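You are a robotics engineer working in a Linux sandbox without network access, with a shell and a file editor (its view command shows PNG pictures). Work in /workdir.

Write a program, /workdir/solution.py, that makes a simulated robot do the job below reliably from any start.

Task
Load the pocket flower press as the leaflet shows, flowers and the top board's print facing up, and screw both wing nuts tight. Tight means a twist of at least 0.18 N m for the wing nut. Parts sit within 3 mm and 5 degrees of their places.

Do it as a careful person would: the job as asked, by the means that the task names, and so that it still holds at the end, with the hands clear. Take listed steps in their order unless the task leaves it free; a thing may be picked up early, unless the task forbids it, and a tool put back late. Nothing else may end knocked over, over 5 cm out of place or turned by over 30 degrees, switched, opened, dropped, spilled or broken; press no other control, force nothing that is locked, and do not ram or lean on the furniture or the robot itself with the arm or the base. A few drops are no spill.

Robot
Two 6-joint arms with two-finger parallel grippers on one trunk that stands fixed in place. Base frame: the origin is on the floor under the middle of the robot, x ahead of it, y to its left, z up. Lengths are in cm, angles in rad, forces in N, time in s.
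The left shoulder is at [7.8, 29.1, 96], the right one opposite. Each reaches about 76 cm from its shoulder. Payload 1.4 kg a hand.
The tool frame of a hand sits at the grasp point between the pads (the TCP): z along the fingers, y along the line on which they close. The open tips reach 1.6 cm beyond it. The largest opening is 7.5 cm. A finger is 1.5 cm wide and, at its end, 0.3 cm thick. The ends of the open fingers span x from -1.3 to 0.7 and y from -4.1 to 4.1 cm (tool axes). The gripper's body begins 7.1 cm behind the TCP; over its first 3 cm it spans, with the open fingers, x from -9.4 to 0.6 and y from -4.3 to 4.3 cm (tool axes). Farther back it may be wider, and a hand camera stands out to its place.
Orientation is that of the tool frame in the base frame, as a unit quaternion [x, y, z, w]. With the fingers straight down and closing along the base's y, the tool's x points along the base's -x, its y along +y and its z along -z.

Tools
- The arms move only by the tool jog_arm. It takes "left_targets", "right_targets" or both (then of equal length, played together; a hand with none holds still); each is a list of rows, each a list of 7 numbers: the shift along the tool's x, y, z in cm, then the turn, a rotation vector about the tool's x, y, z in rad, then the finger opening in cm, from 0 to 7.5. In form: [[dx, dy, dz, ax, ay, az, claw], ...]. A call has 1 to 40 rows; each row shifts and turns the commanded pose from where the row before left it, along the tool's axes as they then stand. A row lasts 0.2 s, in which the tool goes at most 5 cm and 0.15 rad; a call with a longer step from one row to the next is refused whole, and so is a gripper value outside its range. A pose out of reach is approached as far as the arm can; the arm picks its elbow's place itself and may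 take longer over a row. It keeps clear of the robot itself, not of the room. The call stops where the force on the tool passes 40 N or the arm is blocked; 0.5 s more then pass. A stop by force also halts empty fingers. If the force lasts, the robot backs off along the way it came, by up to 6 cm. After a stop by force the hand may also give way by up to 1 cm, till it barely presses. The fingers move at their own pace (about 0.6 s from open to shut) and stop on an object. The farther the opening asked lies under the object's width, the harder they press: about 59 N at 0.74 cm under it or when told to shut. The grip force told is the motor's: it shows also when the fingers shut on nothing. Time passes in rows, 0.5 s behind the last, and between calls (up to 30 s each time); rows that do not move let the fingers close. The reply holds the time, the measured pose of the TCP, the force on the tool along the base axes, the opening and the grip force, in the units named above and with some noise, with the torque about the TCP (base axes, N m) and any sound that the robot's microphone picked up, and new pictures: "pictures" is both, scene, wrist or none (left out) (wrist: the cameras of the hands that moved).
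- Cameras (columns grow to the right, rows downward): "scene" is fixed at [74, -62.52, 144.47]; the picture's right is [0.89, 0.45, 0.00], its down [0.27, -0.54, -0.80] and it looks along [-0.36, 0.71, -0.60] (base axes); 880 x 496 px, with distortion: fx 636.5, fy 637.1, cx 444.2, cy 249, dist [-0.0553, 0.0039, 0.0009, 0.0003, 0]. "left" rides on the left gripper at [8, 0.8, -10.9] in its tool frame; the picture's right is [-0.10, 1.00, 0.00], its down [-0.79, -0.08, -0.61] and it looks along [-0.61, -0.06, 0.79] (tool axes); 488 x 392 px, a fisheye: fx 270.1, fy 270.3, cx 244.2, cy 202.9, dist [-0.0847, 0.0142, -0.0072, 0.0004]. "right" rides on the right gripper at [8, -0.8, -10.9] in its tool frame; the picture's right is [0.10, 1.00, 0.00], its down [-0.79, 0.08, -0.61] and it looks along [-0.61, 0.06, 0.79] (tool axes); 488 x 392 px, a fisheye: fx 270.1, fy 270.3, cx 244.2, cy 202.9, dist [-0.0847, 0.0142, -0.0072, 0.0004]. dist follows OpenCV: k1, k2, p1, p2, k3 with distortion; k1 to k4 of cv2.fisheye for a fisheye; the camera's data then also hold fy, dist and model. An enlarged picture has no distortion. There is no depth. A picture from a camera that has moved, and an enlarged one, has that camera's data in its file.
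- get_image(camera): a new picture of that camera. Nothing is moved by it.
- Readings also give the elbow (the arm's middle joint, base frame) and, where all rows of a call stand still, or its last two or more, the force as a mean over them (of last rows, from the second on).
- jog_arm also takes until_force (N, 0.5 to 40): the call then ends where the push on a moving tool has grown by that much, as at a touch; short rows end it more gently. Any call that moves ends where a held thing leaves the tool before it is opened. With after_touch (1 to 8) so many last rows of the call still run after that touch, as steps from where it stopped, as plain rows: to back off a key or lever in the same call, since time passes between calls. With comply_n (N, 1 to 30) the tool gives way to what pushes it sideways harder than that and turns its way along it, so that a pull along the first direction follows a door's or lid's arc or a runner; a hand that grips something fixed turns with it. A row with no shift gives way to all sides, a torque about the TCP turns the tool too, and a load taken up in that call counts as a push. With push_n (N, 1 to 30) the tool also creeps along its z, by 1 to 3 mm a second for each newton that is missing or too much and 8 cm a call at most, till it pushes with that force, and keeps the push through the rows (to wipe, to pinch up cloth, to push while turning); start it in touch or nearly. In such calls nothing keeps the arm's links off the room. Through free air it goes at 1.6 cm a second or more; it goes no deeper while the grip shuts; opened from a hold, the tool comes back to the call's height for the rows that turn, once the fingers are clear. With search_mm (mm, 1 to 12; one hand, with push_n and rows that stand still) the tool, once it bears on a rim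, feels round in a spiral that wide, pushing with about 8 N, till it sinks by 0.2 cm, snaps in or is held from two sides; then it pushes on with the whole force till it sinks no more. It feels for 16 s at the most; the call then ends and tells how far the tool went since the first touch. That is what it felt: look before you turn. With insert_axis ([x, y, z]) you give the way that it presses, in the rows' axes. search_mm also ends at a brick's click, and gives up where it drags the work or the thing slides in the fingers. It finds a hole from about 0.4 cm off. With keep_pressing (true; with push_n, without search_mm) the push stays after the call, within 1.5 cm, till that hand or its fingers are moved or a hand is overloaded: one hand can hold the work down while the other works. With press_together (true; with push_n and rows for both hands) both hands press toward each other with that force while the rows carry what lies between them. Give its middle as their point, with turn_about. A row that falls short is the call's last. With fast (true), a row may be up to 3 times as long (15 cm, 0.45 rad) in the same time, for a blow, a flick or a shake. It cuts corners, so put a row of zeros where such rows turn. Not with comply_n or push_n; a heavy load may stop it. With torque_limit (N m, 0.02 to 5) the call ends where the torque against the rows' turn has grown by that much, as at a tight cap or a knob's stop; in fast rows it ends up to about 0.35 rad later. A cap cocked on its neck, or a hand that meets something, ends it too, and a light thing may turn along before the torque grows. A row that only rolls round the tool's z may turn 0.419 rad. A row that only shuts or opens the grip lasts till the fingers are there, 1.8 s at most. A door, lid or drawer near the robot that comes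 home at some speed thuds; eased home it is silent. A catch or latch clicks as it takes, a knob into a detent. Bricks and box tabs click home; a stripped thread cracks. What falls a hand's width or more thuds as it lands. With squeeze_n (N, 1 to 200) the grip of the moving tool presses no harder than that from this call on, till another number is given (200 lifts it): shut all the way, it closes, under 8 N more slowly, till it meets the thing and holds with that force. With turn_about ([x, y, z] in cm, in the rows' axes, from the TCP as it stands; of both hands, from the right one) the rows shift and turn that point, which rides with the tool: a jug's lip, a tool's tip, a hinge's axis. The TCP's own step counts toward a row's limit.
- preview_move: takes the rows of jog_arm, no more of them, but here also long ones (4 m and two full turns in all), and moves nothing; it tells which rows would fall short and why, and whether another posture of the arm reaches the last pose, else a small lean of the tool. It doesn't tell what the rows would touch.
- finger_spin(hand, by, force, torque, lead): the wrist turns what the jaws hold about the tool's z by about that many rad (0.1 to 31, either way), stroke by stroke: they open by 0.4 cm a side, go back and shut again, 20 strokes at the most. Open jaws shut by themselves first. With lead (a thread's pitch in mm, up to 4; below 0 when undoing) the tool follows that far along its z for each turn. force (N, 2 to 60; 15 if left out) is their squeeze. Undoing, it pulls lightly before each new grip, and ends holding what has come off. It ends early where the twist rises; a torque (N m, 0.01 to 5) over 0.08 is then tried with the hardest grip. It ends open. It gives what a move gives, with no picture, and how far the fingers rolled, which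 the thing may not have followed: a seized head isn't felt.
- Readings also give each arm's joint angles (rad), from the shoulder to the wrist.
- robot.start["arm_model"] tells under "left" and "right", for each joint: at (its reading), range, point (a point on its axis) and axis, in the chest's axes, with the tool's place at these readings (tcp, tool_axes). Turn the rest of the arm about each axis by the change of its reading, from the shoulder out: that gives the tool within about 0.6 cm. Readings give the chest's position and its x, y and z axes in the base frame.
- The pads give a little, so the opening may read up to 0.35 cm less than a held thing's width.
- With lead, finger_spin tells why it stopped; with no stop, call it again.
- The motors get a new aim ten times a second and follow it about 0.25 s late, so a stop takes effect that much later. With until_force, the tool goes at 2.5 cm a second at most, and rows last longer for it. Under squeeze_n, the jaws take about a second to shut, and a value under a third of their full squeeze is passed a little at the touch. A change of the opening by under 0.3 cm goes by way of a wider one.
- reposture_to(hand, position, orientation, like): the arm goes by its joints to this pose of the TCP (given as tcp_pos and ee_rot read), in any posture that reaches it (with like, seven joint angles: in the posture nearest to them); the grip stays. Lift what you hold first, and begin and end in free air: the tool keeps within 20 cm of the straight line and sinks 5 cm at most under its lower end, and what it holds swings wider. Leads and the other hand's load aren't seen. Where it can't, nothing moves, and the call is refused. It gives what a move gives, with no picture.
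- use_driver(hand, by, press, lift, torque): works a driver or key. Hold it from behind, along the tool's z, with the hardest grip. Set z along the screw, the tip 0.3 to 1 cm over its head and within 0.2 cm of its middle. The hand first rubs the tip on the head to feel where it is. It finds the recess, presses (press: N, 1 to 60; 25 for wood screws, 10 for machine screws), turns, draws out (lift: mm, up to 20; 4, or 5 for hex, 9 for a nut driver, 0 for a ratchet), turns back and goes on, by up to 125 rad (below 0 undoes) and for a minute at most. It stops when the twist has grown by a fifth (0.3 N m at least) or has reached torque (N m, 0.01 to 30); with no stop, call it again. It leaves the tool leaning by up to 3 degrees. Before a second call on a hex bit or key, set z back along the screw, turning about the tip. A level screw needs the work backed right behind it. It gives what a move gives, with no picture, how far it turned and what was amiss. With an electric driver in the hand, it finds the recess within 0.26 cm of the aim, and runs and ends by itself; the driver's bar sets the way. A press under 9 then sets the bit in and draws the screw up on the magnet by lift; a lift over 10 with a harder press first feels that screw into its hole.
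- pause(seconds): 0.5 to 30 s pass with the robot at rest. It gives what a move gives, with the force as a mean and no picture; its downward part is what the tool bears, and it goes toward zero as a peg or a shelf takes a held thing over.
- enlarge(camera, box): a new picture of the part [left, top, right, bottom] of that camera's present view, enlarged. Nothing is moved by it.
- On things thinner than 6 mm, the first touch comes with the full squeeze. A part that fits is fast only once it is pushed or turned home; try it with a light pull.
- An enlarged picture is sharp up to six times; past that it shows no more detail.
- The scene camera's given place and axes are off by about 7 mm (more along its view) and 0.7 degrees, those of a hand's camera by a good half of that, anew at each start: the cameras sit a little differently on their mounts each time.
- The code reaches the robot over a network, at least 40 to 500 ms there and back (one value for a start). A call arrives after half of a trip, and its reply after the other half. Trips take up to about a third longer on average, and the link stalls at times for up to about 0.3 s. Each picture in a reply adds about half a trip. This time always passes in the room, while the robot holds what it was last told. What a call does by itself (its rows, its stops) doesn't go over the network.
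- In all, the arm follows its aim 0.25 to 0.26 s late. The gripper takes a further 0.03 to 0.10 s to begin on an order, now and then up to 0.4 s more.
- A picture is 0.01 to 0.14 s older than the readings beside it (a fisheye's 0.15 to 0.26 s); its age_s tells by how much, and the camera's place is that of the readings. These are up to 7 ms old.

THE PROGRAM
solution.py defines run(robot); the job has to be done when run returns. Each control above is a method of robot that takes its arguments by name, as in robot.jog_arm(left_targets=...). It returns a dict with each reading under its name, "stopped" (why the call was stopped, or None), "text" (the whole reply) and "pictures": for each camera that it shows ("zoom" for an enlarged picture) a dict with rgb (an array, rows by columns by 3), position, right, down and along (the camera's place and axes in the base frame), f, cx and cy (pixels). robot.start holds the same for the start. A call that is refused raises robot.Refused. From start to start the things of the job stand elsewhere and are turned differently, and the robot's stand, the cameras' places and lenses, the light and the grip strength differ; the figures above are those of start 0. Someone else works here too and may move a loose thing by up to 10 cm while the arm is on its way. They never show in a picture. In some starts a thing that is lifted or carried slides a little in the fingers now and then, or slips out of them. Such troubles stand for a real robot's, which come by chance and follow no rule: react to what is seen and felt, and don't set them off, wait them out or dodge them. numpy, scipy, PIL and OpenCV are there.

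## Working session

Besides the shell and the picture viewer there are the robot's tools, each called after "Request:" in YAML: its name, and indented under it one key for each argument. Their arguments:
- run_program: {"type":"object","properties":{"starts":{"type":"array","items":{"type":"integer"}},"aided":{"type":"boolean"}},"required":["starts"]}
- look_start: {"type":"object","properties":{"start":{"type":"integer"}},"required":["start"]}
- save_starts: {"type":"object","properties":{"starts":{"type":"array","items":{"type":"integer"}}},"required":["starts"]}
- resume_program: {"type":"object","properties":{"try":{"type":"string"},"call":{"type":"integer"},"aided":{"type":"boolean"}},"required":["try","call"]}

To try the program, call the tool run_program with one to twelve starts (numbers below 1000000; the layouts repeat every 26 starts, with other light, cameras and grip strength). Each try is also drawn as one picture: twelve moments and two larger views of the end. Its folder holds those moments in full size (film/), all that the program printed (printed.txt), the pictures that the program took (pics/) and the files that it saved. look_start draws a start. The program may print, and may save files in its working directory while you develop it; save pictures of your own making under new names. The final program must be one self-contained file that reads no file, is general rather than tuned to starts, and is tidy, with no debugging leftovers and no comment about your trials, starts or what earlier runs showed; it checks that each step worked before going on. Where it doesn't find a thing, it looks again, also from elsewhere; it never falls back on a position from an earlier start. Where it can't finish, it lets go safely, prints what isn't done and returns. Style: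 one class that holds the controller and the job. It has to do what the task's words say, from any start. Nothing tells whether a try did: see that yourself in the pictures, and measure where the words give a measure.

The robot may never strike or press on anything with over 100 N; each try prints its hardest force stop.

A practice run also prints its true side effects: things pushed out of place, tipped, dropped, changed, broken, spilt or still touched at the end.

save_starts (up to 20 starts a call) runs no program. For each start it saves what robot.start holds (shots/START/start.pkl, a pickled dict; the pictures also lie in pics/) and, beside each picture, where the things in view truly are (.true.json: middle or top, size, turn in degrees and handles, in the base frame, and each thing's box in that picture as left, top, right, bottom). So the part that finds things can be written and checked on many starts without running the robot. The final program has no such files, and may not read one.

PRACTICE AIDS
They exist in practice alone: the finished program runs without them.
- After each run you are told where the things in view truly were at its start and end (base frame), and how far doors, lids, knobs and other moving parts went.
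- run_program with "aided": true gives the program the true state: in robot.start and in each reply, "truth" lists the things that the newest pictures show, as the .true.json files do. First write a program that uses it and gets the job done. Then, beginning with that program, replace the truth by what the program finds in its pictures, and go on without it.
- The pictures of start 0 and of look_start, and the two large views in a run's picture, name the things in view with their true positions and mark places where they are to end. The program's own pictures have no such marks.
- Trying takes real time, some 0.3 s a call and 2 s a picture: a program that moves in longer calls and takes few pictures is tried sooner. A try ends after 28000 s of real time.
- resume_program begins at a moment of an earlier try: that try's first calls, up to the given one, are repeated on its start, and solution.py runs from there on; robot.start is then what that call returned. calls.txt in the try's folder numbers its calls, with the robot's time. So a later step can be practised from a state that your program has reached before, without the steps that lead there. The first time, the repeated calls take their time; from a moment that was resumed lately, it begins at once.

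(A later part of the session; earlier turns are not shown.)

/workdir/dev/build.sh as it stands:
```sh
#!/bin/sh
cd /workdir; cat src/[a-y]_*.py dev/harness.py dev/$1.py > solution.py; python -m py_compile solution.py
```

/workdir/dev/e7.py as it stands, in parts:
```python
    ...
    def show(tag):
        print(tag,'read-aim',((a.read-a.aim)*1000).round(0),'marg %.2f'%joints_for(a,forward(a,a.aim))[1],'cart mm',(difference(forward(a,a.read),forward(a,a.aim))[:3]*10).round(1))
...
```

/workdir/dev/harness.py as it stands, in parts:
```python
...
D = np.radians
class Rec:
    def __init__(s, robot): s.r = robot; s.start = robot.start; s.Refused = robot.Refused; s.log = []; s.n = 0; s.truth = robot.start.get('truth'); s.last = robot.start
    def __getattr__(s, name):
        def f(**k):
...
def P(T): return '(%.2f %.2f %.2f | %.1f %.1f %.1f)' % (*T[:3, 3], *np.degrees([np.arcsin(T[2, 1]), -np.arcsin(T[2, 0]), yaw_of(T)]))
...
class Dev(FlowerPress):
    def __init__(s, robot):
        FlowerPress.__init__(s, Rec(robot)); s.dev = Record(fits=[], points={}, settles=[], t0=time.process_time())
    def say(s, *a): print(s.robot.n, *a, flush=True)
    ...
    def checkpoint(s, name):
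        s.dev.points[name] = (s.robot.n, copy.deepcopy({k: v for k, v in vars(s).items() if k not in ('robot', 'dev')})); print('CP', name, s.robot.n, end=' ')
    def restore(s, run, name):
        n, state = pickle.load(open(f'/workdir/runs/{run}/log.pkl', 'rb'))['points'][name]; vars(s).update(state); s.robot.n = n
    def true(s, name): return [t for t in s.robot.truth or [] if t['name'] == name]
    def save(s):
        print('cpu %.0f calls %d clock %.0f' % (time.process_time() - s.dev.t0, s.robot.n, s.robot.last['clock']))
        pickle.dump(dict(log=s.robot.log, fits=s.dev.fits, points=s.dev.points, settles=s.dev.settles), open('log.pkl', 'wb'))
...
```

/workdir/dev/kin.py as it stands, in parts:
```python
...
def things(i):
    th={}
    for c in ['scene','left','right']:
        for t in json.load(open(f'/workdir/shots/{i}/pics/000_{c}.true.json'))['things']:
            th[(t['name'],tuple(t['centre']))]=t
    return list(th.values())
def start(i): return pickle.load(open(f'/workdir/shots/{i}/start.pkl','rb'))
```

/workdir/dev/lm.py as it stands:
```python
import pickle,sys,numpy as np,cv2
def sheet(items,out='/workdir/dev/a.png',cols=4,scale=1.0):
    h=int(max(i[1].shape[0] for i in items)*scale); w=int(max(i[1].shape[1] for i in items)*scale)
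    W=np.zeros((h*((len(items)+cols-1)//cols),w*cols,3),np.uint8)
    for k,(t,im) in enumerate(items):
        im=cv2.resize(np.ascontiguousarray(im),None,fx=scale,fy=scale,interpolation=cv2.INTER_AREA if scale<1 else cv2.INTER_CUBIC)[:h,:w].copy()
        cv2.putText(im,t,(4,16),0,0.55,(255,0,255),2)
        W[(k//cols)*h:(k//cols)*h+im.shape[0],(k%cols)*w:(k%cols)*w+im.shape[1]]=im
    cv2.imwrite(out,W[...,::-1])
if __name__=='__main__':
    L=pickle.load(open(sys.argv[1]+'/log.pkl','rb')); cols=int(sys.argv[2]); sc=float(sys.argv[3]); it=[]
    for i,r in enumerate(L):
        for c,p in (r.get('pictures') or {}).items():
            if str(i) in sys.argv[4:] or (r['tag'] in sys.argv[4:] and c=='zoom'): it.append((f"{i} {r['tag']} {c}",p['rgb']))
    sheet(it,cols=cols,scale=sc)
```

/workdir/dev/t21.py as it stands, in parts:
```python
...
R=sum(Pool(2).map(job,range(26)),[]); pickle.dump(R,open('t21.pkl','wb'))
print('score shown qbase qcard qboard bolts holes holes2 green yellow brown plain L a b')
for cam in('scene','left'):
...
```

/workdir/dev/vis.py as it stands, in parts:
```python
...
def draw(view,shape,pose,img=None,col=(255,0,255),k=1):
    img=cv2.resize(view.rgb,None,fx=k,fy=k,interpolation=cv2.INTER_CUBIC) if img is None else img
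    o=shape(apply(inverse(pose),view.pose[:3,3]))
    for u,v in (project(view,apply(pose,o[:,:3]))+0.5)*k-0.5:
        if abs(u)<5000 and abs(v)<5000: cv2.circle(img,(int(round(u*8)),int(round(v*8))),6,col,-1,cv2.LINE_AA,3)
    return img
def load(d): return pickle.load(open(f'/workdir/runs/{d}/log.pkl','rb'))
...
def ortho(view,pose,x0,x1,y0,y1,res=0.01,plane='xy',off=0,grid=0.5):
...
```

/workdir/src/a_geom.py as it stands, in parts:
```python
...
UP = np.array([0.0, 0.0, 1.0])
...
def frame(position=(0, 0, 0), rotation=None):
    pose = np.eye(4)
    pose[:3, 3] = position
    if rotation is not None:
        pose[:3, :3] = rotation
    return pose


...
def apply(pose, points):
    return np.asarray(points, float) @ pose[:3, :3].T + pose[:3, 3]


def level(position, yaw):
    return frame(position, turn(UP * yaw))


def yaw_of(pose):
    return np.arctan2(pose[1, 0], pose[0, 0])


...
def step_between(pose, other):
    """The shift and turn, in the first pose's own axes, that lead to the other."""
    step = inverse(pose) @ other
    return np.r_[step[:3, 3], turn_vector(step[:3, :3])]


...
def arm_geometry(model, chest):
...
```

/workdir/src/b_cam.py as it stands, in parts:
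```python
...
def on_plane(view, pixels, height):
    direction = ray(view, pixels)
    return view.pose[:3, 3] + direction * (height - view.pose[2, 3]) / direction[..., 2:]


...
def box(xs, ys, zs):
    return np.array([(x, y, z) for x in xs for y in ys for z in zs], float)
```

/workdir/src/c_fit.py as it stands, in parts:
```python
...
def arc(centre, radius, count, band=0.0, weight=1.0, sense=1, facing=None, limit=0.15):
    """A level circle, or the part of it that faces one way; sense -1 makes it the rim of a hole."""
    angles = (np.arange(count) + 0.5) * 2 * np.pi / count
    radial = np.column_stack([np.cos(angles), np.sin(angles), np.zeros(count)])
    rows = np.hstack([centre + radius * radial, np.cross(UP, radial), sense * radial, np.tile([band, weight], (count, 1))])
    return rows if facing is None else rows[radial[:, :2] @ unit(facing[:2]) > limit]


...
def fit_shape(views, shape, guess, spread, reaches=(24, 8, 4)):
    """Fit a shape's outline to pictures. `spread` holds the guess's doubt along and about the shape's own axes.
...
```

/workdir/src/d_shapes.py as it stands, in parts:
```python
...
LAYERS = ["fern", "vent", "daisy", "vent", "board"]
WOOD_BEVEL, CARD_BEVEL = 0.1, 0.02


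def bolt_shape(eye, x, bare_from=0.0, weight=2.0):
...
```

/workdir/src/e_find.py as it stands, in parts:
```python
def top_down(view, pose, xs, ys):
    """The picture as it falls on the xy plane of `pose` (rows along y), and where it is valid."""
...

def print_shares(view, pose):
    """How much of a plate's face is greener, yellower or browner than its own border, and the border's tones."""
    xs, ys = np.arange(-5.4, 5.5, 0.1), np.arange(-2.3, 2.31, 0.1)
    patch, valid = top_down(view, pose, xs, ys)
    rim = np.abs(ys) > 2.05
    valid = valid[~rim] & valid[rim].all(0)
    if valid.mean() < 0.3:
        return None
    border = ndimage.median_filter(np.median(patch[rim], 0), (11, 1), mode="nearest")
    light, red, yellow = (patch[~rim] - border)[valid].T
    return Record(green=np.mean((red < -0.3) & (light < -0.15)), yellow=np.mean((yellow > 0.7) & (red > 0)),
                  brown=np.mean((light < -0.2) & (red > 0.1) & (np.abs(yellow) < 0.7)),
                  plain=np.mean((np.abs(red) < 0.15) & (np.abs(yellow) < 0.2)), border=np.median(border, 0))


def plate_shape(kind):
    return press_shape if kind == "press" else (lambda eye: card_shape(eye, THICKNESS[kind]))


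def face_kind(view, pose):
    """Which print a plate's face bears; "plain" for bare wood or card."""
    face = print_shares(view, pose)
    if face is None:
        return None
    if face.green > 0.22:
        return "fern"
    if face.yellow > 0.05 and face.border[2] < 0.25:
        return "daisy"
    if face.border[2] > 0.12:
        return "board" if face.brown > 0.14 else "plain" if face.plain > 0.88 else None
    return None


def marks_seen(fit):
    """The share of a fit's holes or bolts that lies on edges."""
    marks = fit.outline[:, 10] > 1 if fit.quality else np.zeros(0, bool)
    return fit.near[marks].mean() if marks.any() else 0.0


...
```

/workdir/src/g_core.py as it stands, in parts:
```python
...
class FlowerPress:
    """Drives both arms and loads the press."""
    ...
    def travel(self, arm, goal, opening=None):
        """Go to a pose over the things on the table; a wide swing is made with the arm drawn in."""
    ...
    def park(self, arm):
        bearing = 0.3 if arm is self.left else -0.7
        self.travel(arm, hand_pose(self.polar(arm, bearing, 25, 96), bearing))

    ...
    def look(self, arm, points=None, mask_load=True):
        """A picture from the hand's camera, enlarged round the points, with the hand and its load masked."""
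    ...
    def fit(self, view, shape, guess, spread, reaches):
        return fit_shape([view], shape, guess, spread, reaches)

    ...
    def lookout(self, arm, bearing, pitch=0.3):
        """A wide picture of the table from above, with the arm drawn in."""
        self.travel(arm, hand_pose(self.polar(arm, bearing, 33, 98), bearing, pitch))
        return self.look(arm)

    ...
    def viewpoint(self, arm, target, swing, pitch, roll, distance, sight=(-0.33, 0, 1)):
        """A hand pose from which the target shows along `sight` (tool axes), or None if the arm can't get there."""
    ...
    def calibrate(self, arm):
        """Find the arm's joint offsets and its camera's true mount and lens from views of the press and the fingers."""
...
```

```bash
cd /workdir/dev; cat > t29.py <<'E'
from vis import *
it=[]
for run,ns in(('013_start19',[170]),('013_start23',range(131,134)),('013_start6',range(125,149)),('012_start2',range(190,212))):
    L=load(run); seen=set()
    for f in L['fits']:
        if f.n in ns and f.fit.quality and (f.who.split('/')[1] in('sight_card',) or (f.who.split('/')[1]=='layer_is_on' and f.reaches==(12,4))):
            v=f.view; v.image=v.rgb.astype(np.float32)+12; v.hidden=None if v.hidden is None else v.hidden.astype(np.float32)
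            p=print_shares(v,f.fit.pose); print(run,f.n,f.who,round(f.fit.quality,2),round(marks_seen(f.fit),2),p and {k:np.round(x,2) for k,x in vars(p).items()})
            it.append((run+' %d'%f.n,ortho(v,f.fit.pose,-9,9,-3.5,3.5,0.04,grid=50)))
            xs, ys = np.arange(-5.4, 5.5, 0.1), np.arange(-2.3, 2.31, 0.1)
            patch, valid = top_down(v, f.fit.pose, xs, ys); rim = np.abs(ys) > 2.05
            border = ndimage.median_filter(np.median(patch[rim], 0), (11, 1), mode="nearest")
            d=(patch[~rim]-border).reshape(-1,3); o=np.argsort(d[:,0]); n=len(o)
            print('     ',[np.median(d[o[int(a*n):int(b*n)]],0) for a,b in((0,.05),(.05,.1),(.1,.15),(.15,.2),(.2,.3))])
sheet(it,cols=3)
E
python t29.py
```

```text
013_start19 170 layer_is_on/layer_is_on 0.75 0.0 {'green': np.float64(0.0), 'yellow': np.float64(0.0), 'brown': np.float64(0.11), 'plain': np.float64(0.88), 'border': array([4.88, 0.25, 0.4 ], dtype=float32)}
      [array([-0.63,  0.14, -0.17], dtype=float32), array([-0.6 ,  0.11, -0.19], dtype=float32), array([-0.56,  0.09, -0.2 ], dtype=float32), array([-0.52,  0.06, -0.21], dtype=float32), array([-0.42,  0.04, -0.11], dtype=float32)]
013_start23 132 take_card/sight_card 0.83 0.93 {'green': np.float64(0.0), 'yellow': np.float64(0.0), 'brown': np.float64(0.0), 'plain': np.float64(0.78), 'border': array([4.92, 0.23, 0.3 ], dtype=float32)}
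      [array([-0.51,  0.02, -0.21], dtype=float32), array([-0.46, -0.  , -0.25], dtype=float32), array([-0.42, -0.02, -0.26], dtype=float32), array([-0.35, -0.06, -0.28], dtype=float32), array([-0.27, -0.05, -0.23], dtype=float32)]
013_start6 127 layer_is_on/layer_is_on 0.8 0.0 {'green': np.float64(0.0), 'yellow': np.float64(0.0), 'brown': np.float64(0.0), 'plain': np.float64(1.0), 'border': array([5.11, 0.27, 0.39], dtype=float32)}
      [array([-0.15,  0.02,  0.01], dtype=float32), array([-0.02,  0.  ,  0.01], dtype=float32), array([-0.01,  0.01,  0.01], dtype=float32), array([-0.01,  0.  ,  0.01], dtype=float32), array([-0.01,  0.  ,  0.01], dtype=float32)]
013_start6 129 take_card/sight_card 0.79 0.93 {'green': np.float64(0.0), 'yellow': np.float64(0.0), 'brown': np.float64(0.27), 'plain': np.float64(0.79), 'border': array([5.38, 0.17, 0.37], dtype=float32)}
      [array([-0.71,  0.21, -0.06], dtype=float32), array([-0.66,  0.19, -0.11], dtype=float32), array([-0.62,  0.17, -0.14], dtype=float32), array([-0.57,  0.15, -0.16], dtype=float32), array([-0.5 ,  0.12, -0.17], dtype=float32)]
013_start6 148 layer_is_on/layer_is_on 0.8 0.0 {'green': np.float64(0.0), 'yellow': np.float64(0.0), 'brown': np.float64(0.21), 'plain': np.float64(0.91), 'border': array([5.42, 0.16, 0.33], dtype=float32)}
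      [array([-0.61,  0.14, -0.15], dtype=float32), array([-0.58,  0.12, -0.17], dtype=float32), array([-0.55,  0.12, -0.18], dtype=float32), array([-0.53,  0.11, -0.19], dtype=float32), array([-0.47,  0.09, -0.19], dtype=float32)]
012_start2 211 layer_is_on/layer_is_on 0.78 0.0 {'green': np.float64(0.0), 'yellow': np.float64(0.0), 'brown': np.float64(0.26), 'plain': np.float64(0.85), 'border': array([5.14, 0.24, 0.44], dtype=float32)}
      [array([-0.69,  0.18, -0.1 ], dtype=float32), array([-0.67,  0.17, -0.12], dtype=float32), array([-0.65,  0.15, -0.14], dtype=float32), array([-0.63,  0.14, -0.16], dtype=float32), array([-0.56,  0.11, -0.07], dtype=float32)]
```

View /workdir/dev/a.png

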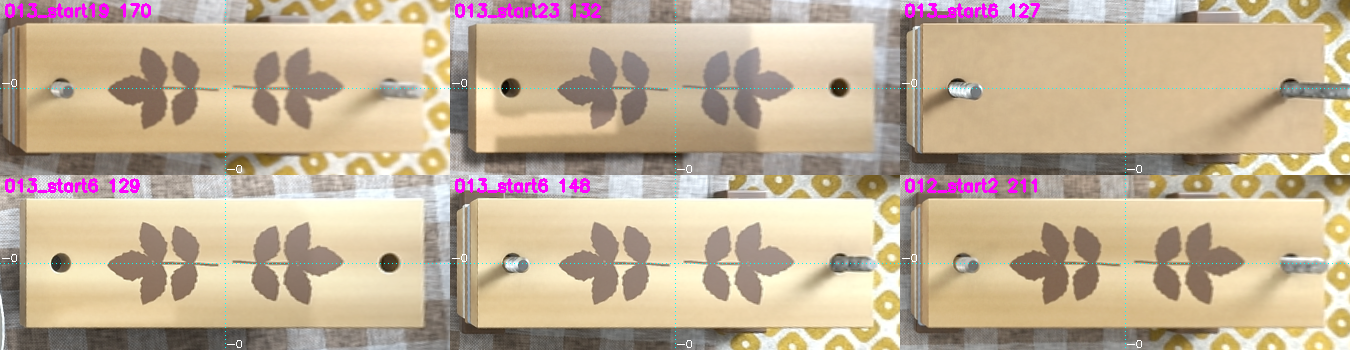

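```bash
cd /workdir; python - <<'E'
import re
s=open('src/e_find.py').read()
old=s[s.index('def print_shares'):s.index('def plate_shape')]
new='''def print_shares(view, pose):
    """How much of a plate's face is greener or yellower than its own border, and how dark the board's leaves show."""
    xs, ys = np.arange(-5.4, 5.5, 0.1), np.arange(-2.3, 2.31, 0.1)
    patch, valid = top_down(view, pose, xs, ys)
    rim = np.abs(ys) > 2.05
    valid = valid[~rim] & valid[rim].all(0)
    if valid.mean() < 0.3:
        return None
    border = ndimage.median_filter(np.median(patch[rim], 0), (11, 1), mode="nearest")
    light, red, yellow = (patch[~rim] - border)[valid].T
    x, y = (np.abs(a[valid]) for a in np.meshgrid(xs, ys[~rim]))
    leaf, bare = (np.any([np.hypot(x - a, y - b) < 0.25 for a, b in spots], 0) for spots in (LEAF_SPOTS, BARE_SPOTS))
    leaves = np.percentile(light[bare], 40) - np.percentile(light[leaf], 60) if leaf.any() and bare.any() else 0.0
    return Record(green=np.mean((red < -0.3) & (light < -0.15)), yellow=np.mean((yellow > 0.7) & (red > 0)), leaves=leaves,
                  plain=np.mean((np.abs(red) < 0.15) & (np.abs(yellow) < 0.2)), border=np.median(border, 0))


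'''
s=s.replace(old,new).replace('"board" if face.brown > 0.14 else','"board" if face.leaves > 0.17 else')
open('src/e_find.py','w').write(s)
s=open('src/d_shapes.py').read()
s=s.replace('WOOD_BEVEL, CARD_BEVEL = 0.1, 0.02\n','WOOD_BEVEL, CARD_BEVEL = 0.1, 0.02\nLEAF_SPOTS, BARE_SPOTS = [(1.6, 0.75), (2.95, 0.9), (3.9, 0.0)], [(0.0, 0.9), (0.5, 1.3), (4.3, 1.3), (4.9, 0.8)]\n')
open('src/d_shapes.py','w').write(s)
E
cd dev; sed -i 's/p.brown/p.leaves/; s/yellow brown/yellow leaves/' t21.py; python t29.py | grep -v '^  ' | cut -c1-200; time python t21.py
```

```text
013_start19 170 layer_is_on/layer_is_on 0.75 0.0 {'green': np.float64(0.0), 'yellow': np.float64(0.0), 'leaves': np.float32(0.52), 'plain': np.float64(0.88), 'border': array([4.88, 0.25, 0.4 ], dtype=
013_start23 132 take_card/sight_card 0.83 0.93 {'green': np.float64(0.0), 'yellow': np.float64(0.0), 'leaves': np.float32(0.37), 'plain': np.float64(0.78), 'border': array([4.92, 0.23, 0.3 ], dtype=fl
013_start6 127 layer_is_on/layer_is_on 0.8 0.0 {'green': np.float64(0.0), 'yellow': np.float64(0.0), 'leaves': np.float32(-0.02), 'plain': np.float64(1.0), 'border': array([5.11, 0.27, 0.39], dtype=fl
013_start6 129 take_card/sight_card 0.79 0.93 {'green': np.float64(0.0), 'yellow': np.float64(0.0), 'leaves': np.float32(0.56), 'plain': np.float64(0.79), 'border': array([5.38, 0.17, 0.37], dtype=flo
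013_start6 148 layer_is_on/layer_is_on 0.8 0.0 {'green': np.float64(0.0), 'yellow': np.float64(0.0), 'leaves': np.float32(0.5), 'plain': np.float64(0.91), 'border': array([5.42, 0.16, 0.33], dtype=flo
012_start2 211 layer_is_on/layer_is_on 0.78 0.0 {'green': np.float64(0.0), 'yellow': np.float64(0.0), 'leaves': np.float32(0.61), 'plain': np.float64(0.85), 'border': array([5.14, 0.24, 0.44], dtype=f
score shown qbase qcard qboard bolts holes holes2 green yellow leaves plain L a b
scene base 26
     [ 0.31  1.    0.48  0.4   0.39  0.73  0.41  0.37  0.    0.   -0.15  0.95  4.48  0.14  0.36]
     [ 0.35  1.    0.53  0.51  0.49  0.81  0.61  0.59  0.    0.   -0.1   0.98  4.87  0.26  0.42]
     [ 0.45  1.    0.61  0.54  0.54  0.91  0.7   0.71  0.    0.   -0.05  1.    5.03  0.38  0.55]
scene fern 26
     [ 0.61  1.    0.41  0.7   0.56  0.33  0.83  0.75  0.37  0.    0.01  0.49  4.66 -0.15 -0.05]
     [ 0.64  1.    0.47  0.78  0.65  0.43  0.89  0.87  0.43  0.    0.14  0.5   5.29 -0.03  0.04]
     [0.69 1.   0.58 0.81 0.76 0.52 0.94 0.92 0.45 0.   0.25 0.53 5.5  0.1  0.16]
scene vent 52
     [ 0.35  1.    0.4   0.63  0.58  0.22  0.65  0.59  0.    0.   -0.02  1.    4.21  0.26  0.36]
     [ 0.57  1.    0.46  0.79  0.7   0.33  0.87  0.86  0.    0.   -0.    1.    4.61  0.38  0.44]
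     [0.62 1.   0.51 0.83 0.79 0.45 0.92 0.92 0.   0.   0.   1.   4.82 0.49 0.57]
scene daisy 26
     [ 0.36  1.    0.36  0.51  0.42  0.3   0.59  0.41  0.    0.1  -0.    0.64  4.71 -0.33 -0.23]
     [ 0.57  1.    0.43  0.69  0.55  0.41  0.83  0.78  0.    0.13  0.01  0.66  5.22 -0.21 -0.11]
     [ 0.62  1.    0.53  0.75  0.69  0.57  0.93  0.92  0.    0.14  0.05  0.73  5.41 -0.1  -0.04]
scene board 20
     [0.33 1.   0.34 0.48 0.41 0.34 0.71 0.53 0.   0.   0.71 0.72 4.95 0.21 0.41]
     [0.37 1.   0.37 0.54 0.49 0.41 0.87 0.86 0.   0.   0.8  0.77 5.24 0.29 0.51]
     [0.41 1.   0.42 0.58 0.55 0.56 0.91 0.93 0.   0.02 0.91 0.81 5.37 0.4  0.58]
scene none 162
     [ 0.26  1.    0.28  0.3   0.29  0.16  0.03  0.04  0.    0.   -0.31  0.73  4.05 -0.14 -0.1 ]
     [ 0.29  1.    0.37  0.39  0.37  0.36  0.33  0.34  0.    0.   -0.01  0.97  5.    0.07  0.14]
     [0.35 1.   0.44 0.54 0.5  0.55 0.58 0.59 0.   0.03 0.11 1.   5.54 0.41 0.64]
left base 18
     [ 0.31  0.57  0.52  0.47  0.46  0.77  0.53  0.44  0.    0.   -0.11  0.96  4.68  0.07  0.2 ]
     [ 0.39  0.67  0.62  0.65  0.55  0.85  0.71  0.65  0.    0.   -0.06  0.99  5.04  0.19  0.3 ]
     [0.45 0.98 0.68 0.73 0.67 0.91 0.84 0.81 0.   0.   0.   1.   5.37 0.38 0.51]
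left fern 1
     [ 0.34  0.58  0.45  0.64  0.51  0.45  0.91  0.93  0.49  0.    0.31  0.38  5.33 -0.02 -0.01]
     [ 0.34  0.58  0.45  0.64  0.51  0.45  0.91  0.93  0.49  0.    0.31  0.38  5.33 -0.02 -0.01]
     [ 0.34  0.58  0.45  0.64  0.51  0.45  0.91  0.93  0.49  0.    0.31  0.38  5.33 -0.02 -0.01]
left vent 42
     [ 0.34  0.67  0.45  0.69  0.6   0.24  0.73  0.7   0.    0.   -0.03  1.    4.39  0.29  0.37]
     [ 0.48  0.97  0.5   0.77  0.68  0.44  0.87  0.87  0.    0.   -0.01  1.    4.66  0.39  0.46]
     [0.64 1.   0.57 0.83 0.8  0.74 0.92 0.92 0.   0.   0.01 1.   5.05 0.52 0.58]
left daisy 26
     [ 0.4   0.65  0.43  0.66  0.57  0.34  0.86  0.82  0.    0.09 -0.02  0.64  4.93 -0.33 -0.23]
     [ 0.49  1.    0.52  0.74  0.66  0.41  0.89  0.87  0.    0.15  0.01  0.66  5.3  -0.23 -0.12]
     [ 0.62  1.    0.6   0.78  0.73  0.49  0.92  0.89  0.    0.18  0.07  0.73  5.46 -0.05  0.03]
left board 19
     [ 0.27  0.59  0.3   0.44  0.41  0.17  0.47  0.6   0.    0.   -0.09  0.63  4.94  0.13  0.34]
     [0.33 0.9  0.37 0.57 0.56 0.33 0.91 0.9  0.   0.   0.73 0.73 5.31 0.25 0.49]
     [0.37 1.   0.43 0.65 0.59 0.47 0.93 0.93 0.   0.   0.8  0.95 5.43 0.37 0.59]
left none 139
     [ 0.27  0.62  0.23  0.24  0.24  0.08  0.01  0.01  0.    0.   -0.11  0.81  4.65 -0.07 -0.03]
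     [ 0.31  1.    0.4   0.42  0.41  0.31  0.27  0.26  0.    0.   -0.    0.98  5.18  0.06  0.1 ]
     [0.38 1.   0.5  0.61 0.58 0.46 0.68 0.62 0.   0.02 0.13 1.   5.52 0.18 0.3 ]
real	2m56.258s
user	5m46.533s
sys	0m1.234s
```

```bash
cd /workdir; sed -i 's/face.leaves > 0.17/face.leaves > 0.2/' src/e_find.py; cd dev; cat > t30.py <<'E'
from vis import *
from kin import things,start
print({t['name'] for t in things(0)})
for i in range(26):
    s=start(i); T=things(i); A={h:arm_geometry(s['arm_model'][h],np.array(s['chest position'])) for h in('left','right')}
    hub={h:A[h].points[0][:2] for h in A}
    b=[t for t in T if t['name']=='pocket press base'][0]; c=np.array(b['centre'][:2]); y=np.radians(b['yaw']); u=np.array([np.cos(y),np.sin(y)])*6.6
    d=lambda p:'%2.0f/%2.0f'%tuple(np.linalg.norm(p-hub[h]) for h in hub)
    W={tuple(np.round(t['centre'][:2])):t for t in T if 'washer' in t['name']}.values(); N={tuple(np.round(t['centre'][:2])):t for t in T if 'nut' in t['name'] and 'board' not in t['name']}.values()
    bear=lambda p,h:np.degrees(np.arctan2(*(p-hub[h])[::-1]))
    print('%2d'%i,'base',np.round(c),'%4.0f'%b['yaw'],'bolts',d(c-u),d(c+u),'wash',*[d(np.array(t['centre'][:2])) for t in W],'nuts',*[d(np.array(t['centre'][:2]))+' y%4.0f b%3.0f/%3.0f'%(t['yaw'],bear(np.array(t['centre'][:2]),'left'),bear(np.array(t['centre'][:2]),'right')) for t in N])
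print(hub); print(A['right'].limits)
E
python t30.py; grep -h -i -m3 'nut\|washer' ../runs/013_start6/*.txt | head; ls ../runs/013_start6
```

```text
{'top board', 'thick washer', 'waxed sheet', 'vent card', 'paper cup', 'drying rest', 'daisy blotter', 'pocket press base', 'peg board', 'wing nut', 'fern blotter'}
 0 base [43.  8.]  -52 bolts 37/55 49/53 wash 56/44 62/47 nuts 55/48 y -30 b-41/ 29 61/51 y -30 b-40/ 24
 1 base [41.  3.]  -37 bolts 37/47 51/49 wash 70/45 75/50 nuts 68/47 y -24 b-47/ 13 73/52 y -24 b-45/  9
 2 base [43.  6.]  -46 bolts 38/52 50/52 wash 62/49 68/50 nuts 63/53 y -58 b-39/ 22 69/54 y -58 b-41/ 16
 3 base [45.  0.]  -41 bolts 42/49 56/51 wash 68/45 73/47 nuts 68/48 y 115 b-46/ 13 74/51 y -64 b-47/  7
 4 base [40.  4.]  -50 bolts 37/50 49/49 wash 63/42 69/44 nuts 64/46 y -56 b-46/ 18 69/48 y -56 b-47/ 11
 5 base [44.  1.]  -45 bolts 42/49 55/50 wash 64/44 69/46 nuts 65/48 y -56 b-45/ 18 70/50 y -56 b-45/ 12
 6 base [47. 19.]  -42 bolts 37/65 48/64 wash 52/54 58/55 nuts 53/58 y -38 b-29/ 37 58/59 y -38 b-30/ 32
 7 base [46.  4.]  -48 bolts 42/53 54/53 wash 66/50 71/51 nuts 67/54 y -61 b-40/ 18 73/55 y -61 b-42/ 12
 8 base [43.  8.]  -50 bolts 37/54 49/53 wash 61/48 67/49 nuts 62/52 y -54 b-40/ 23 68/53 y -54 b-41/ 17
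 9 base [47.  4.]  -54 bolts 42/54 54/53 wash 67/47 73/51 nuts 66/51 y -33 b-43/ 17 72/54 y -33 b-42/ 12
10 base [43.  8.]  -46 bolts 37/53 49/53 wash 62/47 67/49 nuts 63/52 y -57 b-40/ 22 68/53 y -57 b-42/ 16
11 base [45. -3.]  -46 bolts 44/47 58/49 wash 72/47 77/51 nuts 71/51 y -48 b-46/ 10 77/54 y -48 b-46/  5
12 base [41.  4.]  -47 bolts 37/49 50/49 wash 61/41 67/45 nuts 61/45 y -39 b-46/ 21 66/48 y -39 b-46/ 15
13 base [41.  4.]  -47 bolts 37/50 50/50 wash 62/42 68/45 nuts 62/46 y -49 b-46/ 20 68/49 y -49 b-46/ 13
14 base [42.  3.]  -48 bolts 39/49 52/49 wash 60/41 66/42 nuts 61/45 y -60 b-46/ 21 66/46 y -60 b-47/ 14
15 base [44.  6.]  -37 bolts 38/52 52/54 wash 60/46 66/49 nuts 60/50 y -35 b-41/ 25 65/53 y -35 b-40/ 20
16 base [42.  2.]  -38 bolts 40/47 53/50 wash 63/43 69/46 nuts 63/47 y -50 b-45/ 19 69/50 y -50 b-45/ 13
17 base [43.  6.]  -44 bolts 38/52 51/53 wash 65/48 70/49 nuts 66/52 y -63 b-41/ 18 71/53 y -63 b-43/ 12
18 base [42.  2.]  -46 bolts 39/48 52/49 wash 65/45 71/47 nuts 66/49 y -52 b-45/ 17 71/51 y -52 b-45/ 11
19 base [44.  7.]  -34 bolts 38/52 51/55 wash 61/45 65/50 nuts 58/48 y -11 b-42/ 26 63/51 y-179 b-41/ 21
20 base [42.  2.]  -49 bolts 40/49 52/49 wash 59/41 64/42 nuts 59/45 y -55 b-46/ 23 65/47 y -55 b-46/ 16
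21 base [41.  4.]  -44 bolts 37/49 50/49 wash 61/41 67/44 nuts 60/45 y -37 b-47/ 21 66/48 y -37 b-46/ 16
22 base [41.  3.]  -35 bolts 38/47 51/50 wash 62/42 68/44 nuts 62/46 y -49 b-46/ 19 68/48 y -49 b-46/ 13
23 base [49.  3.]  -39 bolts 44/53 57/56 wash 65/46 70/50 nuts 63/50 y -29 b-43/ 20 69/53 y -29 b-42/ 16
24 base [42.  1.]  137 bolts 53/49 40/47 wash 61/43 67/45 nuts 62/47 y -54 b-44/ 21 67/49 y -54 b-45/ 15
25 base [46.  6.]  -46 bolts 40/54 53/54 wash 62/45 67/50 nuts 61/48 y -24 b-43/ 23 66/52 y -24 b-41/ 19
{'left': array([ 6., 30.]), 'right': array([  6., -30.])}
[[-2.58  3.02]
 [-1.54  2.06]
 [ 0.03  3.05]
 [-1.54  1.54]
 [ 0.03  3.11]
 [-2.06  2.06]]
calls.txt
film
film.png
log.pkl
pics
printed.txt
solution.py
```

```bash
cd /workdir; cat > dev/e8.py <<'E'
def run(robot):
    s=Dev(robot); s.restore('012_start2','stacked')
    try:
        arm=s.right
        s.park(s.left)
        ok=s.calibrate(arm); s.say('cal',ok,arm.misfit,np.degrees(arm.offsets),P(s.press))
        s.checkpoint('right')
        V=[s.lookout(arm,0.35)]
        pb=s.true('peg board')[0]; print(pb); print(s.true('wing nut'),s.true('thick washer'))
        B=level(np.r_[pb['centre'][:2],76.8],D(pb['yaw']))
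        for sw,p,dist in((0,0.1,24),(-0.5,0.45,20),(0.5,0.6,20)):
            pose=s.viewpoint(arm,B[:3,3],sw,p,0,dist); s.travel(arm,pose)
            V.append(s.look(arm,apply(B,box((-6.5,6.5),(-5,5),(0,2)))))
            V.append(s.look(arm,apply(B,box((0.8,4.8),(0.2,4.2),(0,2)))))
        pickle.dump((B,V),open('v.pkl','wb'))
    except Unfinished as e: s.say('UNFINISHED',e)
    finally: s.save()
E
dev/build.sh e8
```

```text
(no output)
```

Request:
resume_program:
  try: "012_start2"
  call: 211
  aided: true

```text
start 2: the program crashed; ended at 356 s after 0 calls; force stops 0; side effects: none; picture: runs/014_start2/film.png
truly, at the start (base frame, cm): pocket press base middle [43.1, 6.4, 78.9], turned -46.0 degrees; fern blotter middle [60.9, -2.6, 77.8], turned -42.0 degrees; vent card middle [49.5, 12.4, 77.8], turned -48.0 degrees; daisy blotter middle [35.5, 31.0, 77.8], turned -34.0 degrees; vent card middle [32.2, 2.6, 77.8], turned -46.0 degrees; top board middle [43.9, 37.9, 78.1], turned -49.0 degrees; thick washer middle [51.3, -12.6, 78.0], turned -58.0 degrees; thick washer middle [54.3, -17.3, 78.0], turned -58.0 degrees; wing nut middle [55.1, -10.2, 77.7], turned -58.0 degrees; wing nut middle [58.1, -15.0, 77.7], turned -58.0 degrees; paper cup middle [30.9, 49.4, 80.5], turned 135.0 degrees; drying rest middle [35.5, 31.0, 76.8], turned -34.0 degrees; petal card middle [44.2, 51.2, 76.1], turned 133.0 degrees; drying rest middle [43.9, 37.9, 76.8], turned -49.0 degrees; waxed sheet middle [26.9, 24.0, 76.0], turned 135.0 degrees; ruled pad middle [3.3, 56.9, 76.2], turned 138.0 degrees
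truly, at the end (base frame, cm): pocket press base middle [42.8, 6.6, 78.9], turned -46.0 degrees; fern blotter middle [42.8, 6.7, 78.4], turned -46.0 degrees; vent card middle [42.8, 6.7, 78.8], turned -46.0 degrees; daisy blotter middle [42.7, 6.6, 79.2], turned -46.0 degrees; vent card middle [42.8, 6.7, 79.6], turned -46.0 degrees; top board middle [42.8, 6.7, 80.3], turned -46.0 degrees; thick washer middle [51.3, -12.6, 78.0], turned -58.0 degrees; thick washer middle [54.3, -17.3, 78.0], turned -58.0 degrees; wing nut middle [55.1, -10.2, 77.7], turned -58.0 degrees; wing nut middle [58.1, -15.0, 77.7], turned -58.0 degrees; drying rest middle [49.5, 12.4, 76.8], turned -48.0 degrees; drying rest middle [32.2, 2.6, 76.8], turned -46.0 degrees; waxed sheet middle [26.9, 24.0, 76.0], turned 135.0 degrees; drying rest middle [35.5, 31.0, 76.8], turned -34.0 degrees; drying rest middle [60.9, -2.6, 76.8], turned -42.0 degrees; peg board middle [54.7, -13.8, 77.0], turned -58.0 degrees
Traceback (most recent call last):
  File "solution.py", line 1218, in run
    s=Dev(robot); s.restore('012_start2','stacked')
  File "solution.py", line 1184, in __init__
    FlowerPress.__init__(s, Rec(robot)); s.dev = Record(fits=[], points={}, settles=[], t0=time.process_time())
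    ~~~~~~~~~~~~~~~~~~~~^^^^^^^^^^^^^^^
  File "solution.py", line 555, in __init__
    self.left, self.right = self.arms = [self.make_arm(robot.start, side) for side in ("left", "right")]
                                         ~~~~~~~~~~~~~^^^^^^^^^^^^^^^^^^^
  File "solution.py", line 572, in make_arm
    arm.camera = make_view(start["pictures"][side])
                           ~~~~~~~~~~~~~~~~~^^^^^^
KeyError: 'left'
```

```bash
cd /workdir; python - <<'E'
s=open('dev/harness.py').read()
s=s.replace("""    def __init__(s, robot):
        FlowerPress.__init__(s, Rec(robot)); s.dev""","""    def __init__(s, robot, *saved):
        s.robot = Rec(robot)
        s.restore(*saved) if saved else FlowerPress.__init__(s, s.robot)
        s.dev""")
open('dev/harness.py','w').write(s)
E
sed -i "s/s=Dev(robot); s.restore('012_start2','stacked')/s=Dev(robot,'012_start2','stacked')/" dev/e8.py; dev/build.sh e8
```

```text
(no output)
```

Request:
resume_program:
  try: "012_start2"
  call: 211
  aided: true

```text
start 2: the program ran to its end; ended at 415 s after 29 calls; force stops 0; side effects: none; picture: runs/015_start2/film.png
truly, at the start (base frame, cm): pocket press base middle [43.1, 6.4, 78.9], turned -46.0 degrees; fern blotter middle [60.9, -2.6, 77.8], turned -42.0 degrees; vent card middle [49.5, 12.4, 77.8], turned -48.0 degrees; daisy blotter middle [35.5, 31.0, 77.8], turned -34.0 degrees; vent card middle [32.2, 2.6, 77.8], turned -46.0 degrees; top board middle [43.9, 37.9, 78.1], turned -49.0 degrees; thick washer middle [51.3, -12.6, 78.0], turned -58.0 degrees; thick washer middle [54.3, -17.3, 78.0], turned -58.0 degrees; wing nut middle [55.1, -10.2, 77.7], turned -58.0 degrees; wing nut middle [58.1, -15.0, 77.7], turned -58.0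 degrees; paper cup middle [30.9, 49.4, 80.5], turned 135.0 degrees; drying rest middle [35.5, 31.0, 76.8], turned -34.0 degrees; petal card middle [44.2, 51.2, 76.1], turned 133.0 degrees; drying rest middle [43.9, 37.9, 76.8], turned -49.0 degrees; waxed sheet middle [26.9, 24.0, 76.0], turned 135.0 degrees; ruled pad middle [3.3, 56.9, 76.2], turned 138.0 degrees
truly, at the end (base frame, cm): pocket press base middle [42.8, 6.6, 78.9], turned -46.0 degrees; fern blotter middle [42.8, 6.7, 78.4], turned -46.0 degrees; vent card middle [42.8, 6.7, 78.8], turned -46.0 degrees; daisy blotter middle [42.7, 6.6, 79.2], turned -46.0 degrees; vent card middle [42.8, 6.7, 79.6], turned -46.0 degrees; top board middle [42.8, 6.7, 80.3], turned -46.0 degrees; thick washer middle [51.3, -12.6, 78.0], turned -58.0 degrees; thick washer middle [54.3, -17.3, 78.0], turned -58.0 degrees; wing nut middle [55.1, -10.2, 77.7], turned -58.0 degrees; wing nut middle [58.1, -15.0, 77.7], turned -58.0 degrees; peg board middle [54.7, -13.8, 77.0], turned -58.0 degrees; drying rest middle [60.9, -2.6, 76.8], turned -42.0 degrees; paper cup middle [30.9, 49.4, 80.5], turned 135.0 degrees; drying rest middle [35.5, 31.0, 76.8], turned -34.0 degrees; drying rest middle [43.9, 37.9, 76.8], turned -49.0 degrees; waxed sheet middle [26.9, 24.0, 76.0], turned 135.0 degrees
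229 cal True [0.97 1.37 1.07 1.16 1.11 0.71 0.52 0.48] [-0.13  0.7  -0.54  0.6  -0.04 -0.1 ] (42.72 6.27 78.20 | 0.0 -0.0 -46.5)
CP right 229 {'name': 'peg board', 'centre': [54.7, -13.8, 77.0], 'size': [11.0, 8.4, 2.1], 'yaw': -58.0, 'tilt': 0, 'foot_top_z': [76.0, 78.1]}
[{'name': 'wing nut', 'centre': [55.1, -10.2, 77.7], 'size': [3.4, 1.4, 1.9], 'yaw': -58.0, 'tilt': 0, 'foot_top_z': [76.8, 78.7]}, {'name': 'wing nut', 'centre': [58.1, -15.0, 77.7], 'size': [3.4, 1.4, 1.9], 'yaw': -58.0, 'tilt': 0, 'foot_top_z': [76.8, 78.7]}] [{'name': 'thick washer', 'centre': [51.3, -12.6, 78.0], 'size': [2.2, 2.2, 0.4], 'yaw': -58.0, 'tilt': 0, 'foot_top_z': [77.8, 78.2]}, {'name': 'thick washer', 'centre': [54.3, -17.3, 78.0], 'size': [2.2, 2.2, 0.4], 'yaw': -58.0, 'tilt': 0, 'foot_top_z': [77.8, 78.2]}]
cpu 7 calls 240 clock 415
```

```bash
cd /workdir/dev; cat > t31.py <<'E'
from vis import *
B,V=pickle.load(open('../runs/015_start2/v.pkl','rb'))
print([v.rgb.shape for v in V])
sheet([(str(i),v.rgb) for i,v in enumerate(V)],cols=4)
E
python t31.py
```

```text
[(392, 488, 3), (488, 488, 3), (488, 488, 3), (488, 488, 3), (488, 488, 3), (488, 488, 3), (488, 488, 3)]
```

View /workdir/dev/a.png

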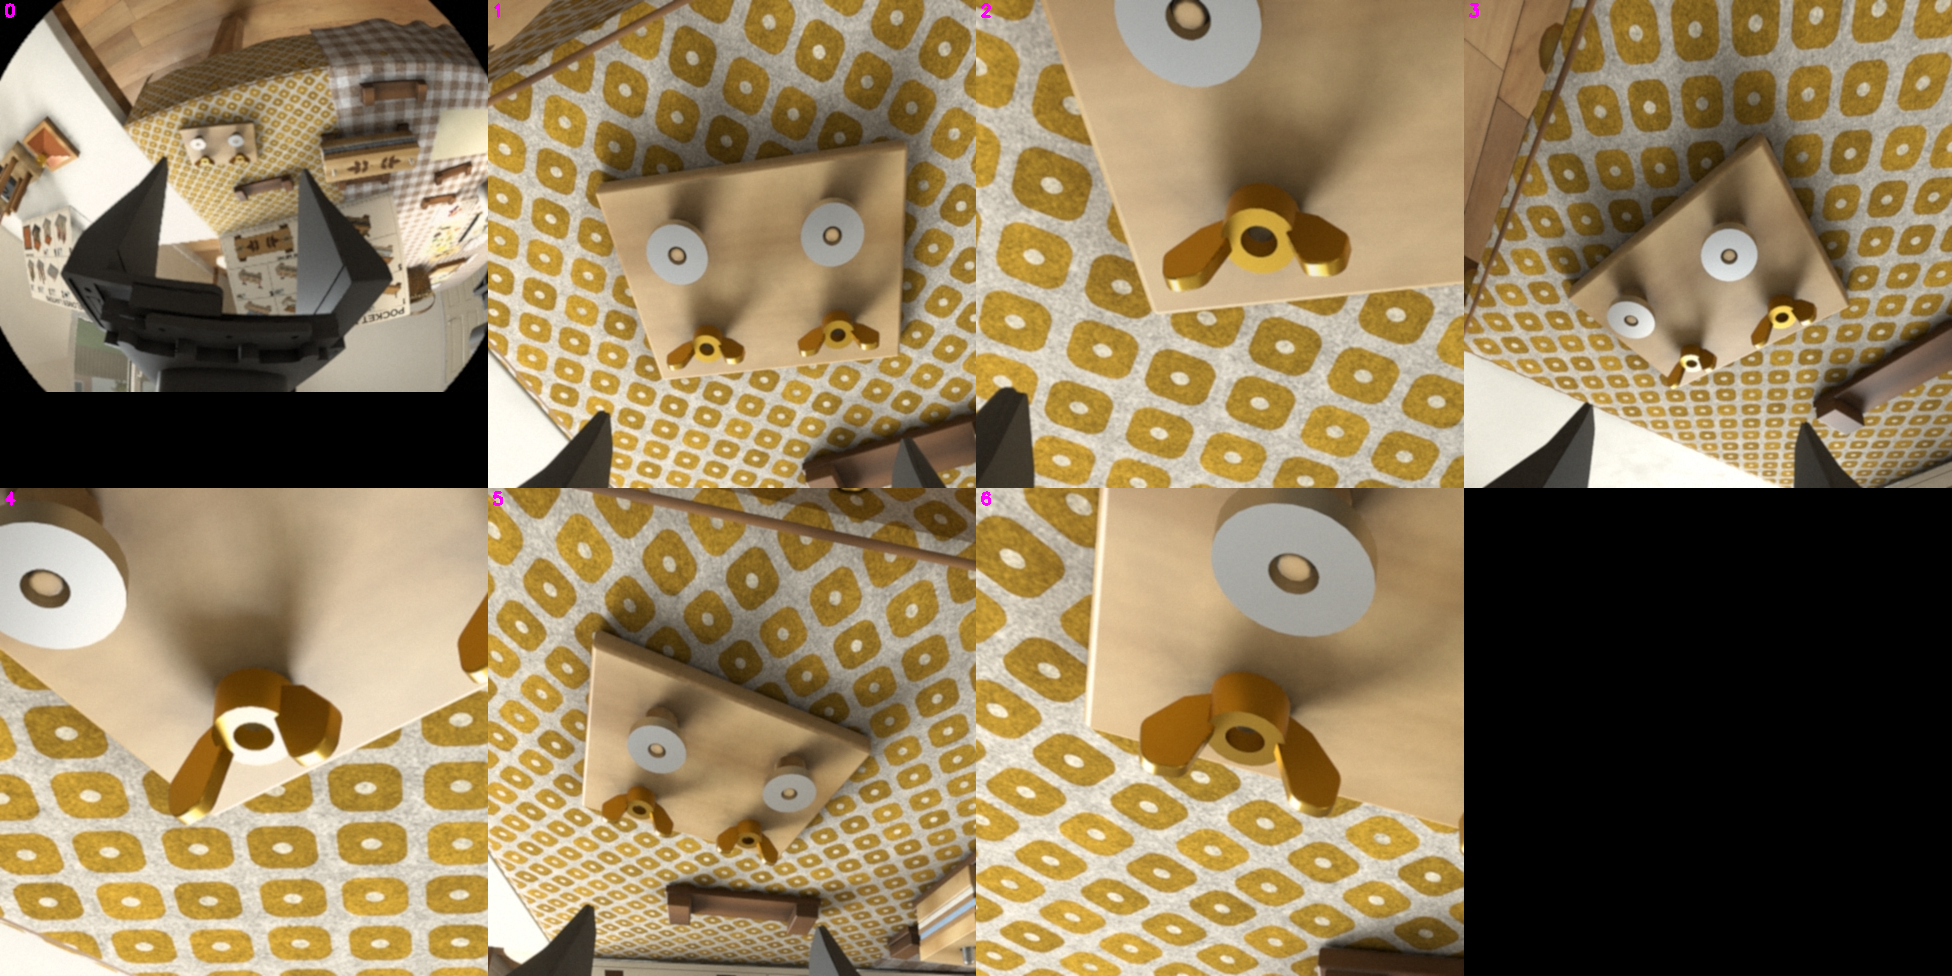

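```bash
cd /workdir/dev; cat > t32.py <<'E'
from vis import *
B,V=pickle.load(open('../runs/015_start2/v.pkl','rb'))
def hub(eye):
    return np.vstack([arc(UP*.9,.675,30),arc(UP*.9,.33,16,sense=-1),arc(UP*0,.675,30,facing=eye,limit=.3)])
it=[]
for v in V[2::2]:
    f=fit_shape([v],hub,B@frame((2.8,2.2,0)),[.4,.4,.05,.002,.002,.001],(60,30,8,4)); print(step_between(B,f.pose),f.quality)
    it.append(('',draw(v,hub,f.pose)))
    it.append(('',ortho(v,f.pose,-2,2,-.4,2.3,0.006,'xz',-0.18,0.25)))
sheet(it[0::2]+it[1::2],cols=3)
E
python t32.py
```

```text
[ 2.7   2.16  0.   -0.    0.   -0.  ] 0.3410477883988658
[ 3.13  2.4   0.   -0.    0.    0.  ] 0.3530993127391799
[ 2.59  2.77  0.01  0.    0.   -0.  ] 0.3204502102500998
```

View /workdir/dev/a.png

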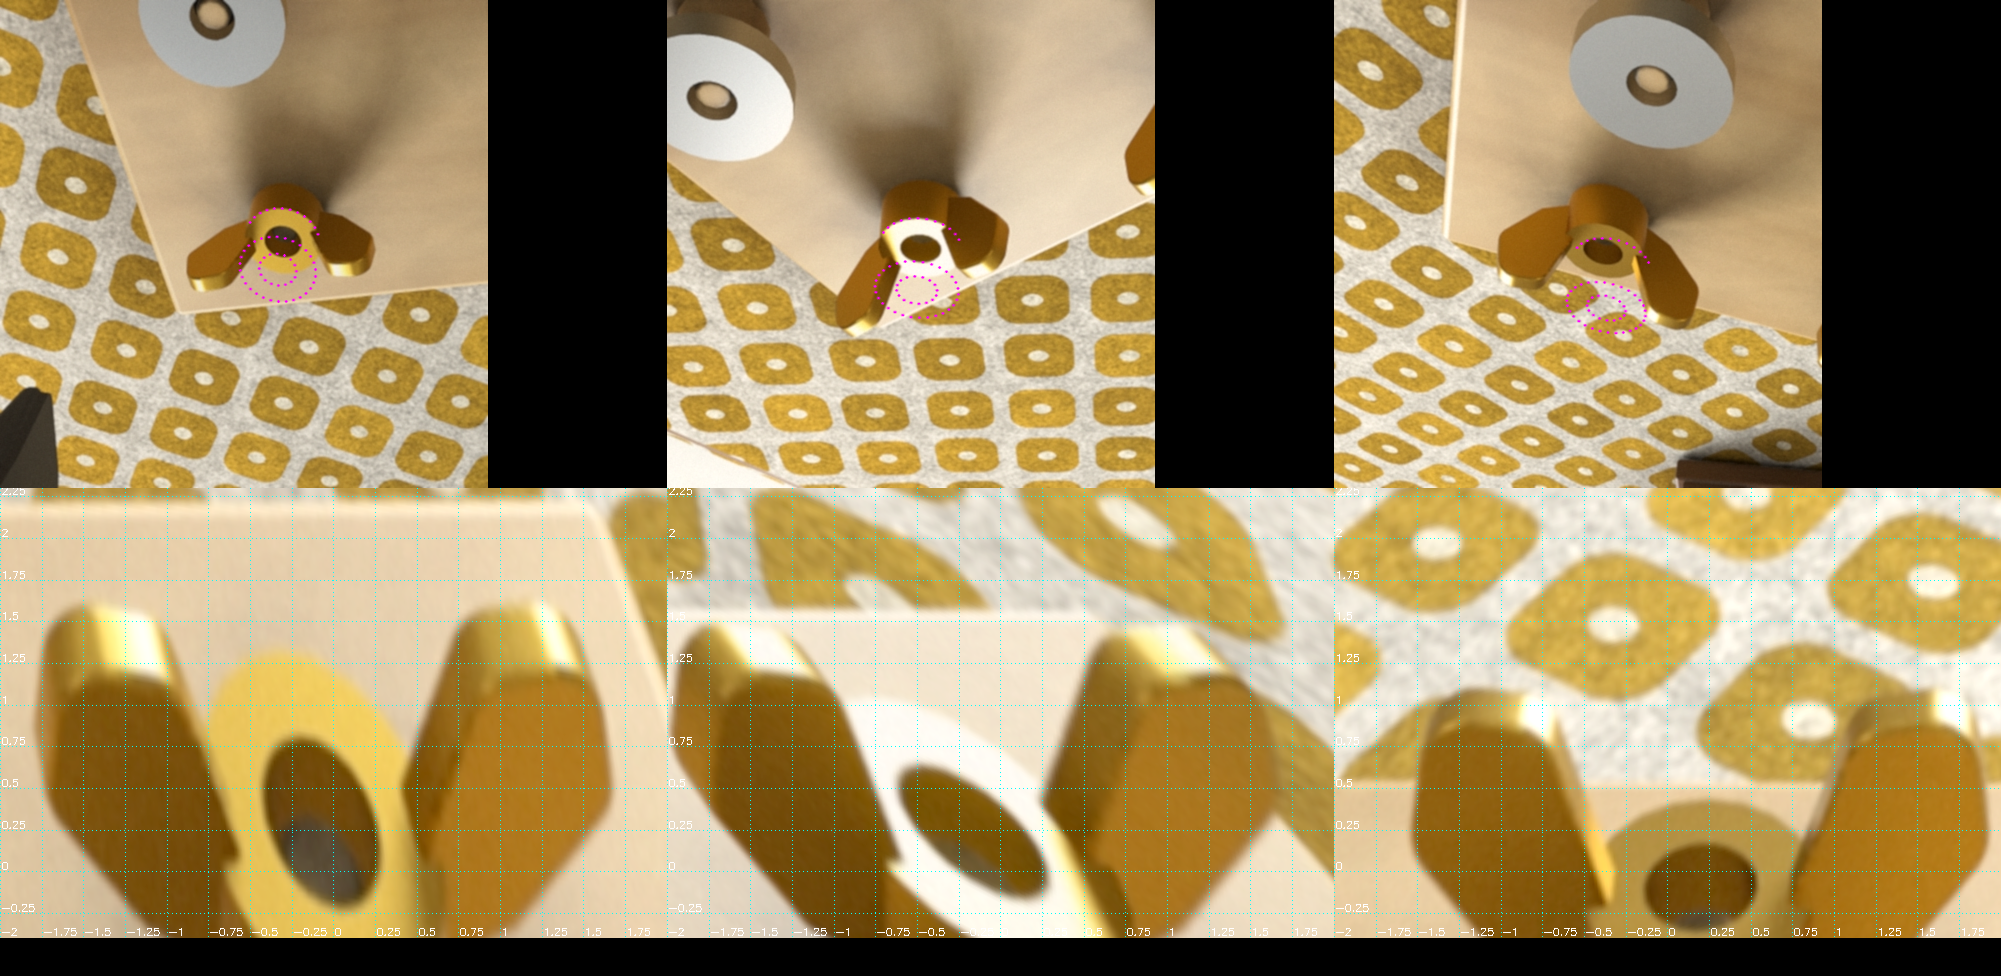

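```bash
cd /workdir/dev; cat > t32.py <<'E'
from vis import *
B,V=pickle.load(open('../runs/015_start2/v.pkl','rb'))
def hub(eye):
    return np.vstack([arc(UP*.9,.625,30),arc(UP*.9,.33,16,sense=-1),arc(UP*0,.675,30,facing=eye,limit=.3)])
def bore(eye): return arc(UP*.9,.33,16,sense=-1)
it=[];it2=[];it3=[]
for v,px in zip(V[2::2],((283,241),(253,248),(268,251))):
    g=level(on_plane(v,np.array(px),77.7)-UP*.9,yaw_of(B))
    f=fit_shape([v],bore,g,[.1,.1,.001,.001,.001,.001],(4,4)); print(step_between(B,f.pose),f.quality)
    it.append(('',ortho(v,f.pose,-2,2,-1.2,1.2,0.006,'xy',0.9,0.25)))
    it2.append(('',ortho(v,f.pose,-2,2,-.4,2.3,0.006,'xz',-0.18,0.25)))
    it3.append(('',ortho(v,f.pose,-2,2,-1.2,1.2,0.006,'xy',0,0.25)))
sheet(it+it2+it3,cols=3)
E
python t32.py
```

```text
[ 2.48  1.61 -0.   -0.    0.    0.  ] 0.7585212536290329
[ 2.48  1.73 -0.   -0.    0.    0.  ] 0.5568235660160749
[ 2.87  1.42 -0.   -0.    0.    0.  ] 0.5551638597257935
```

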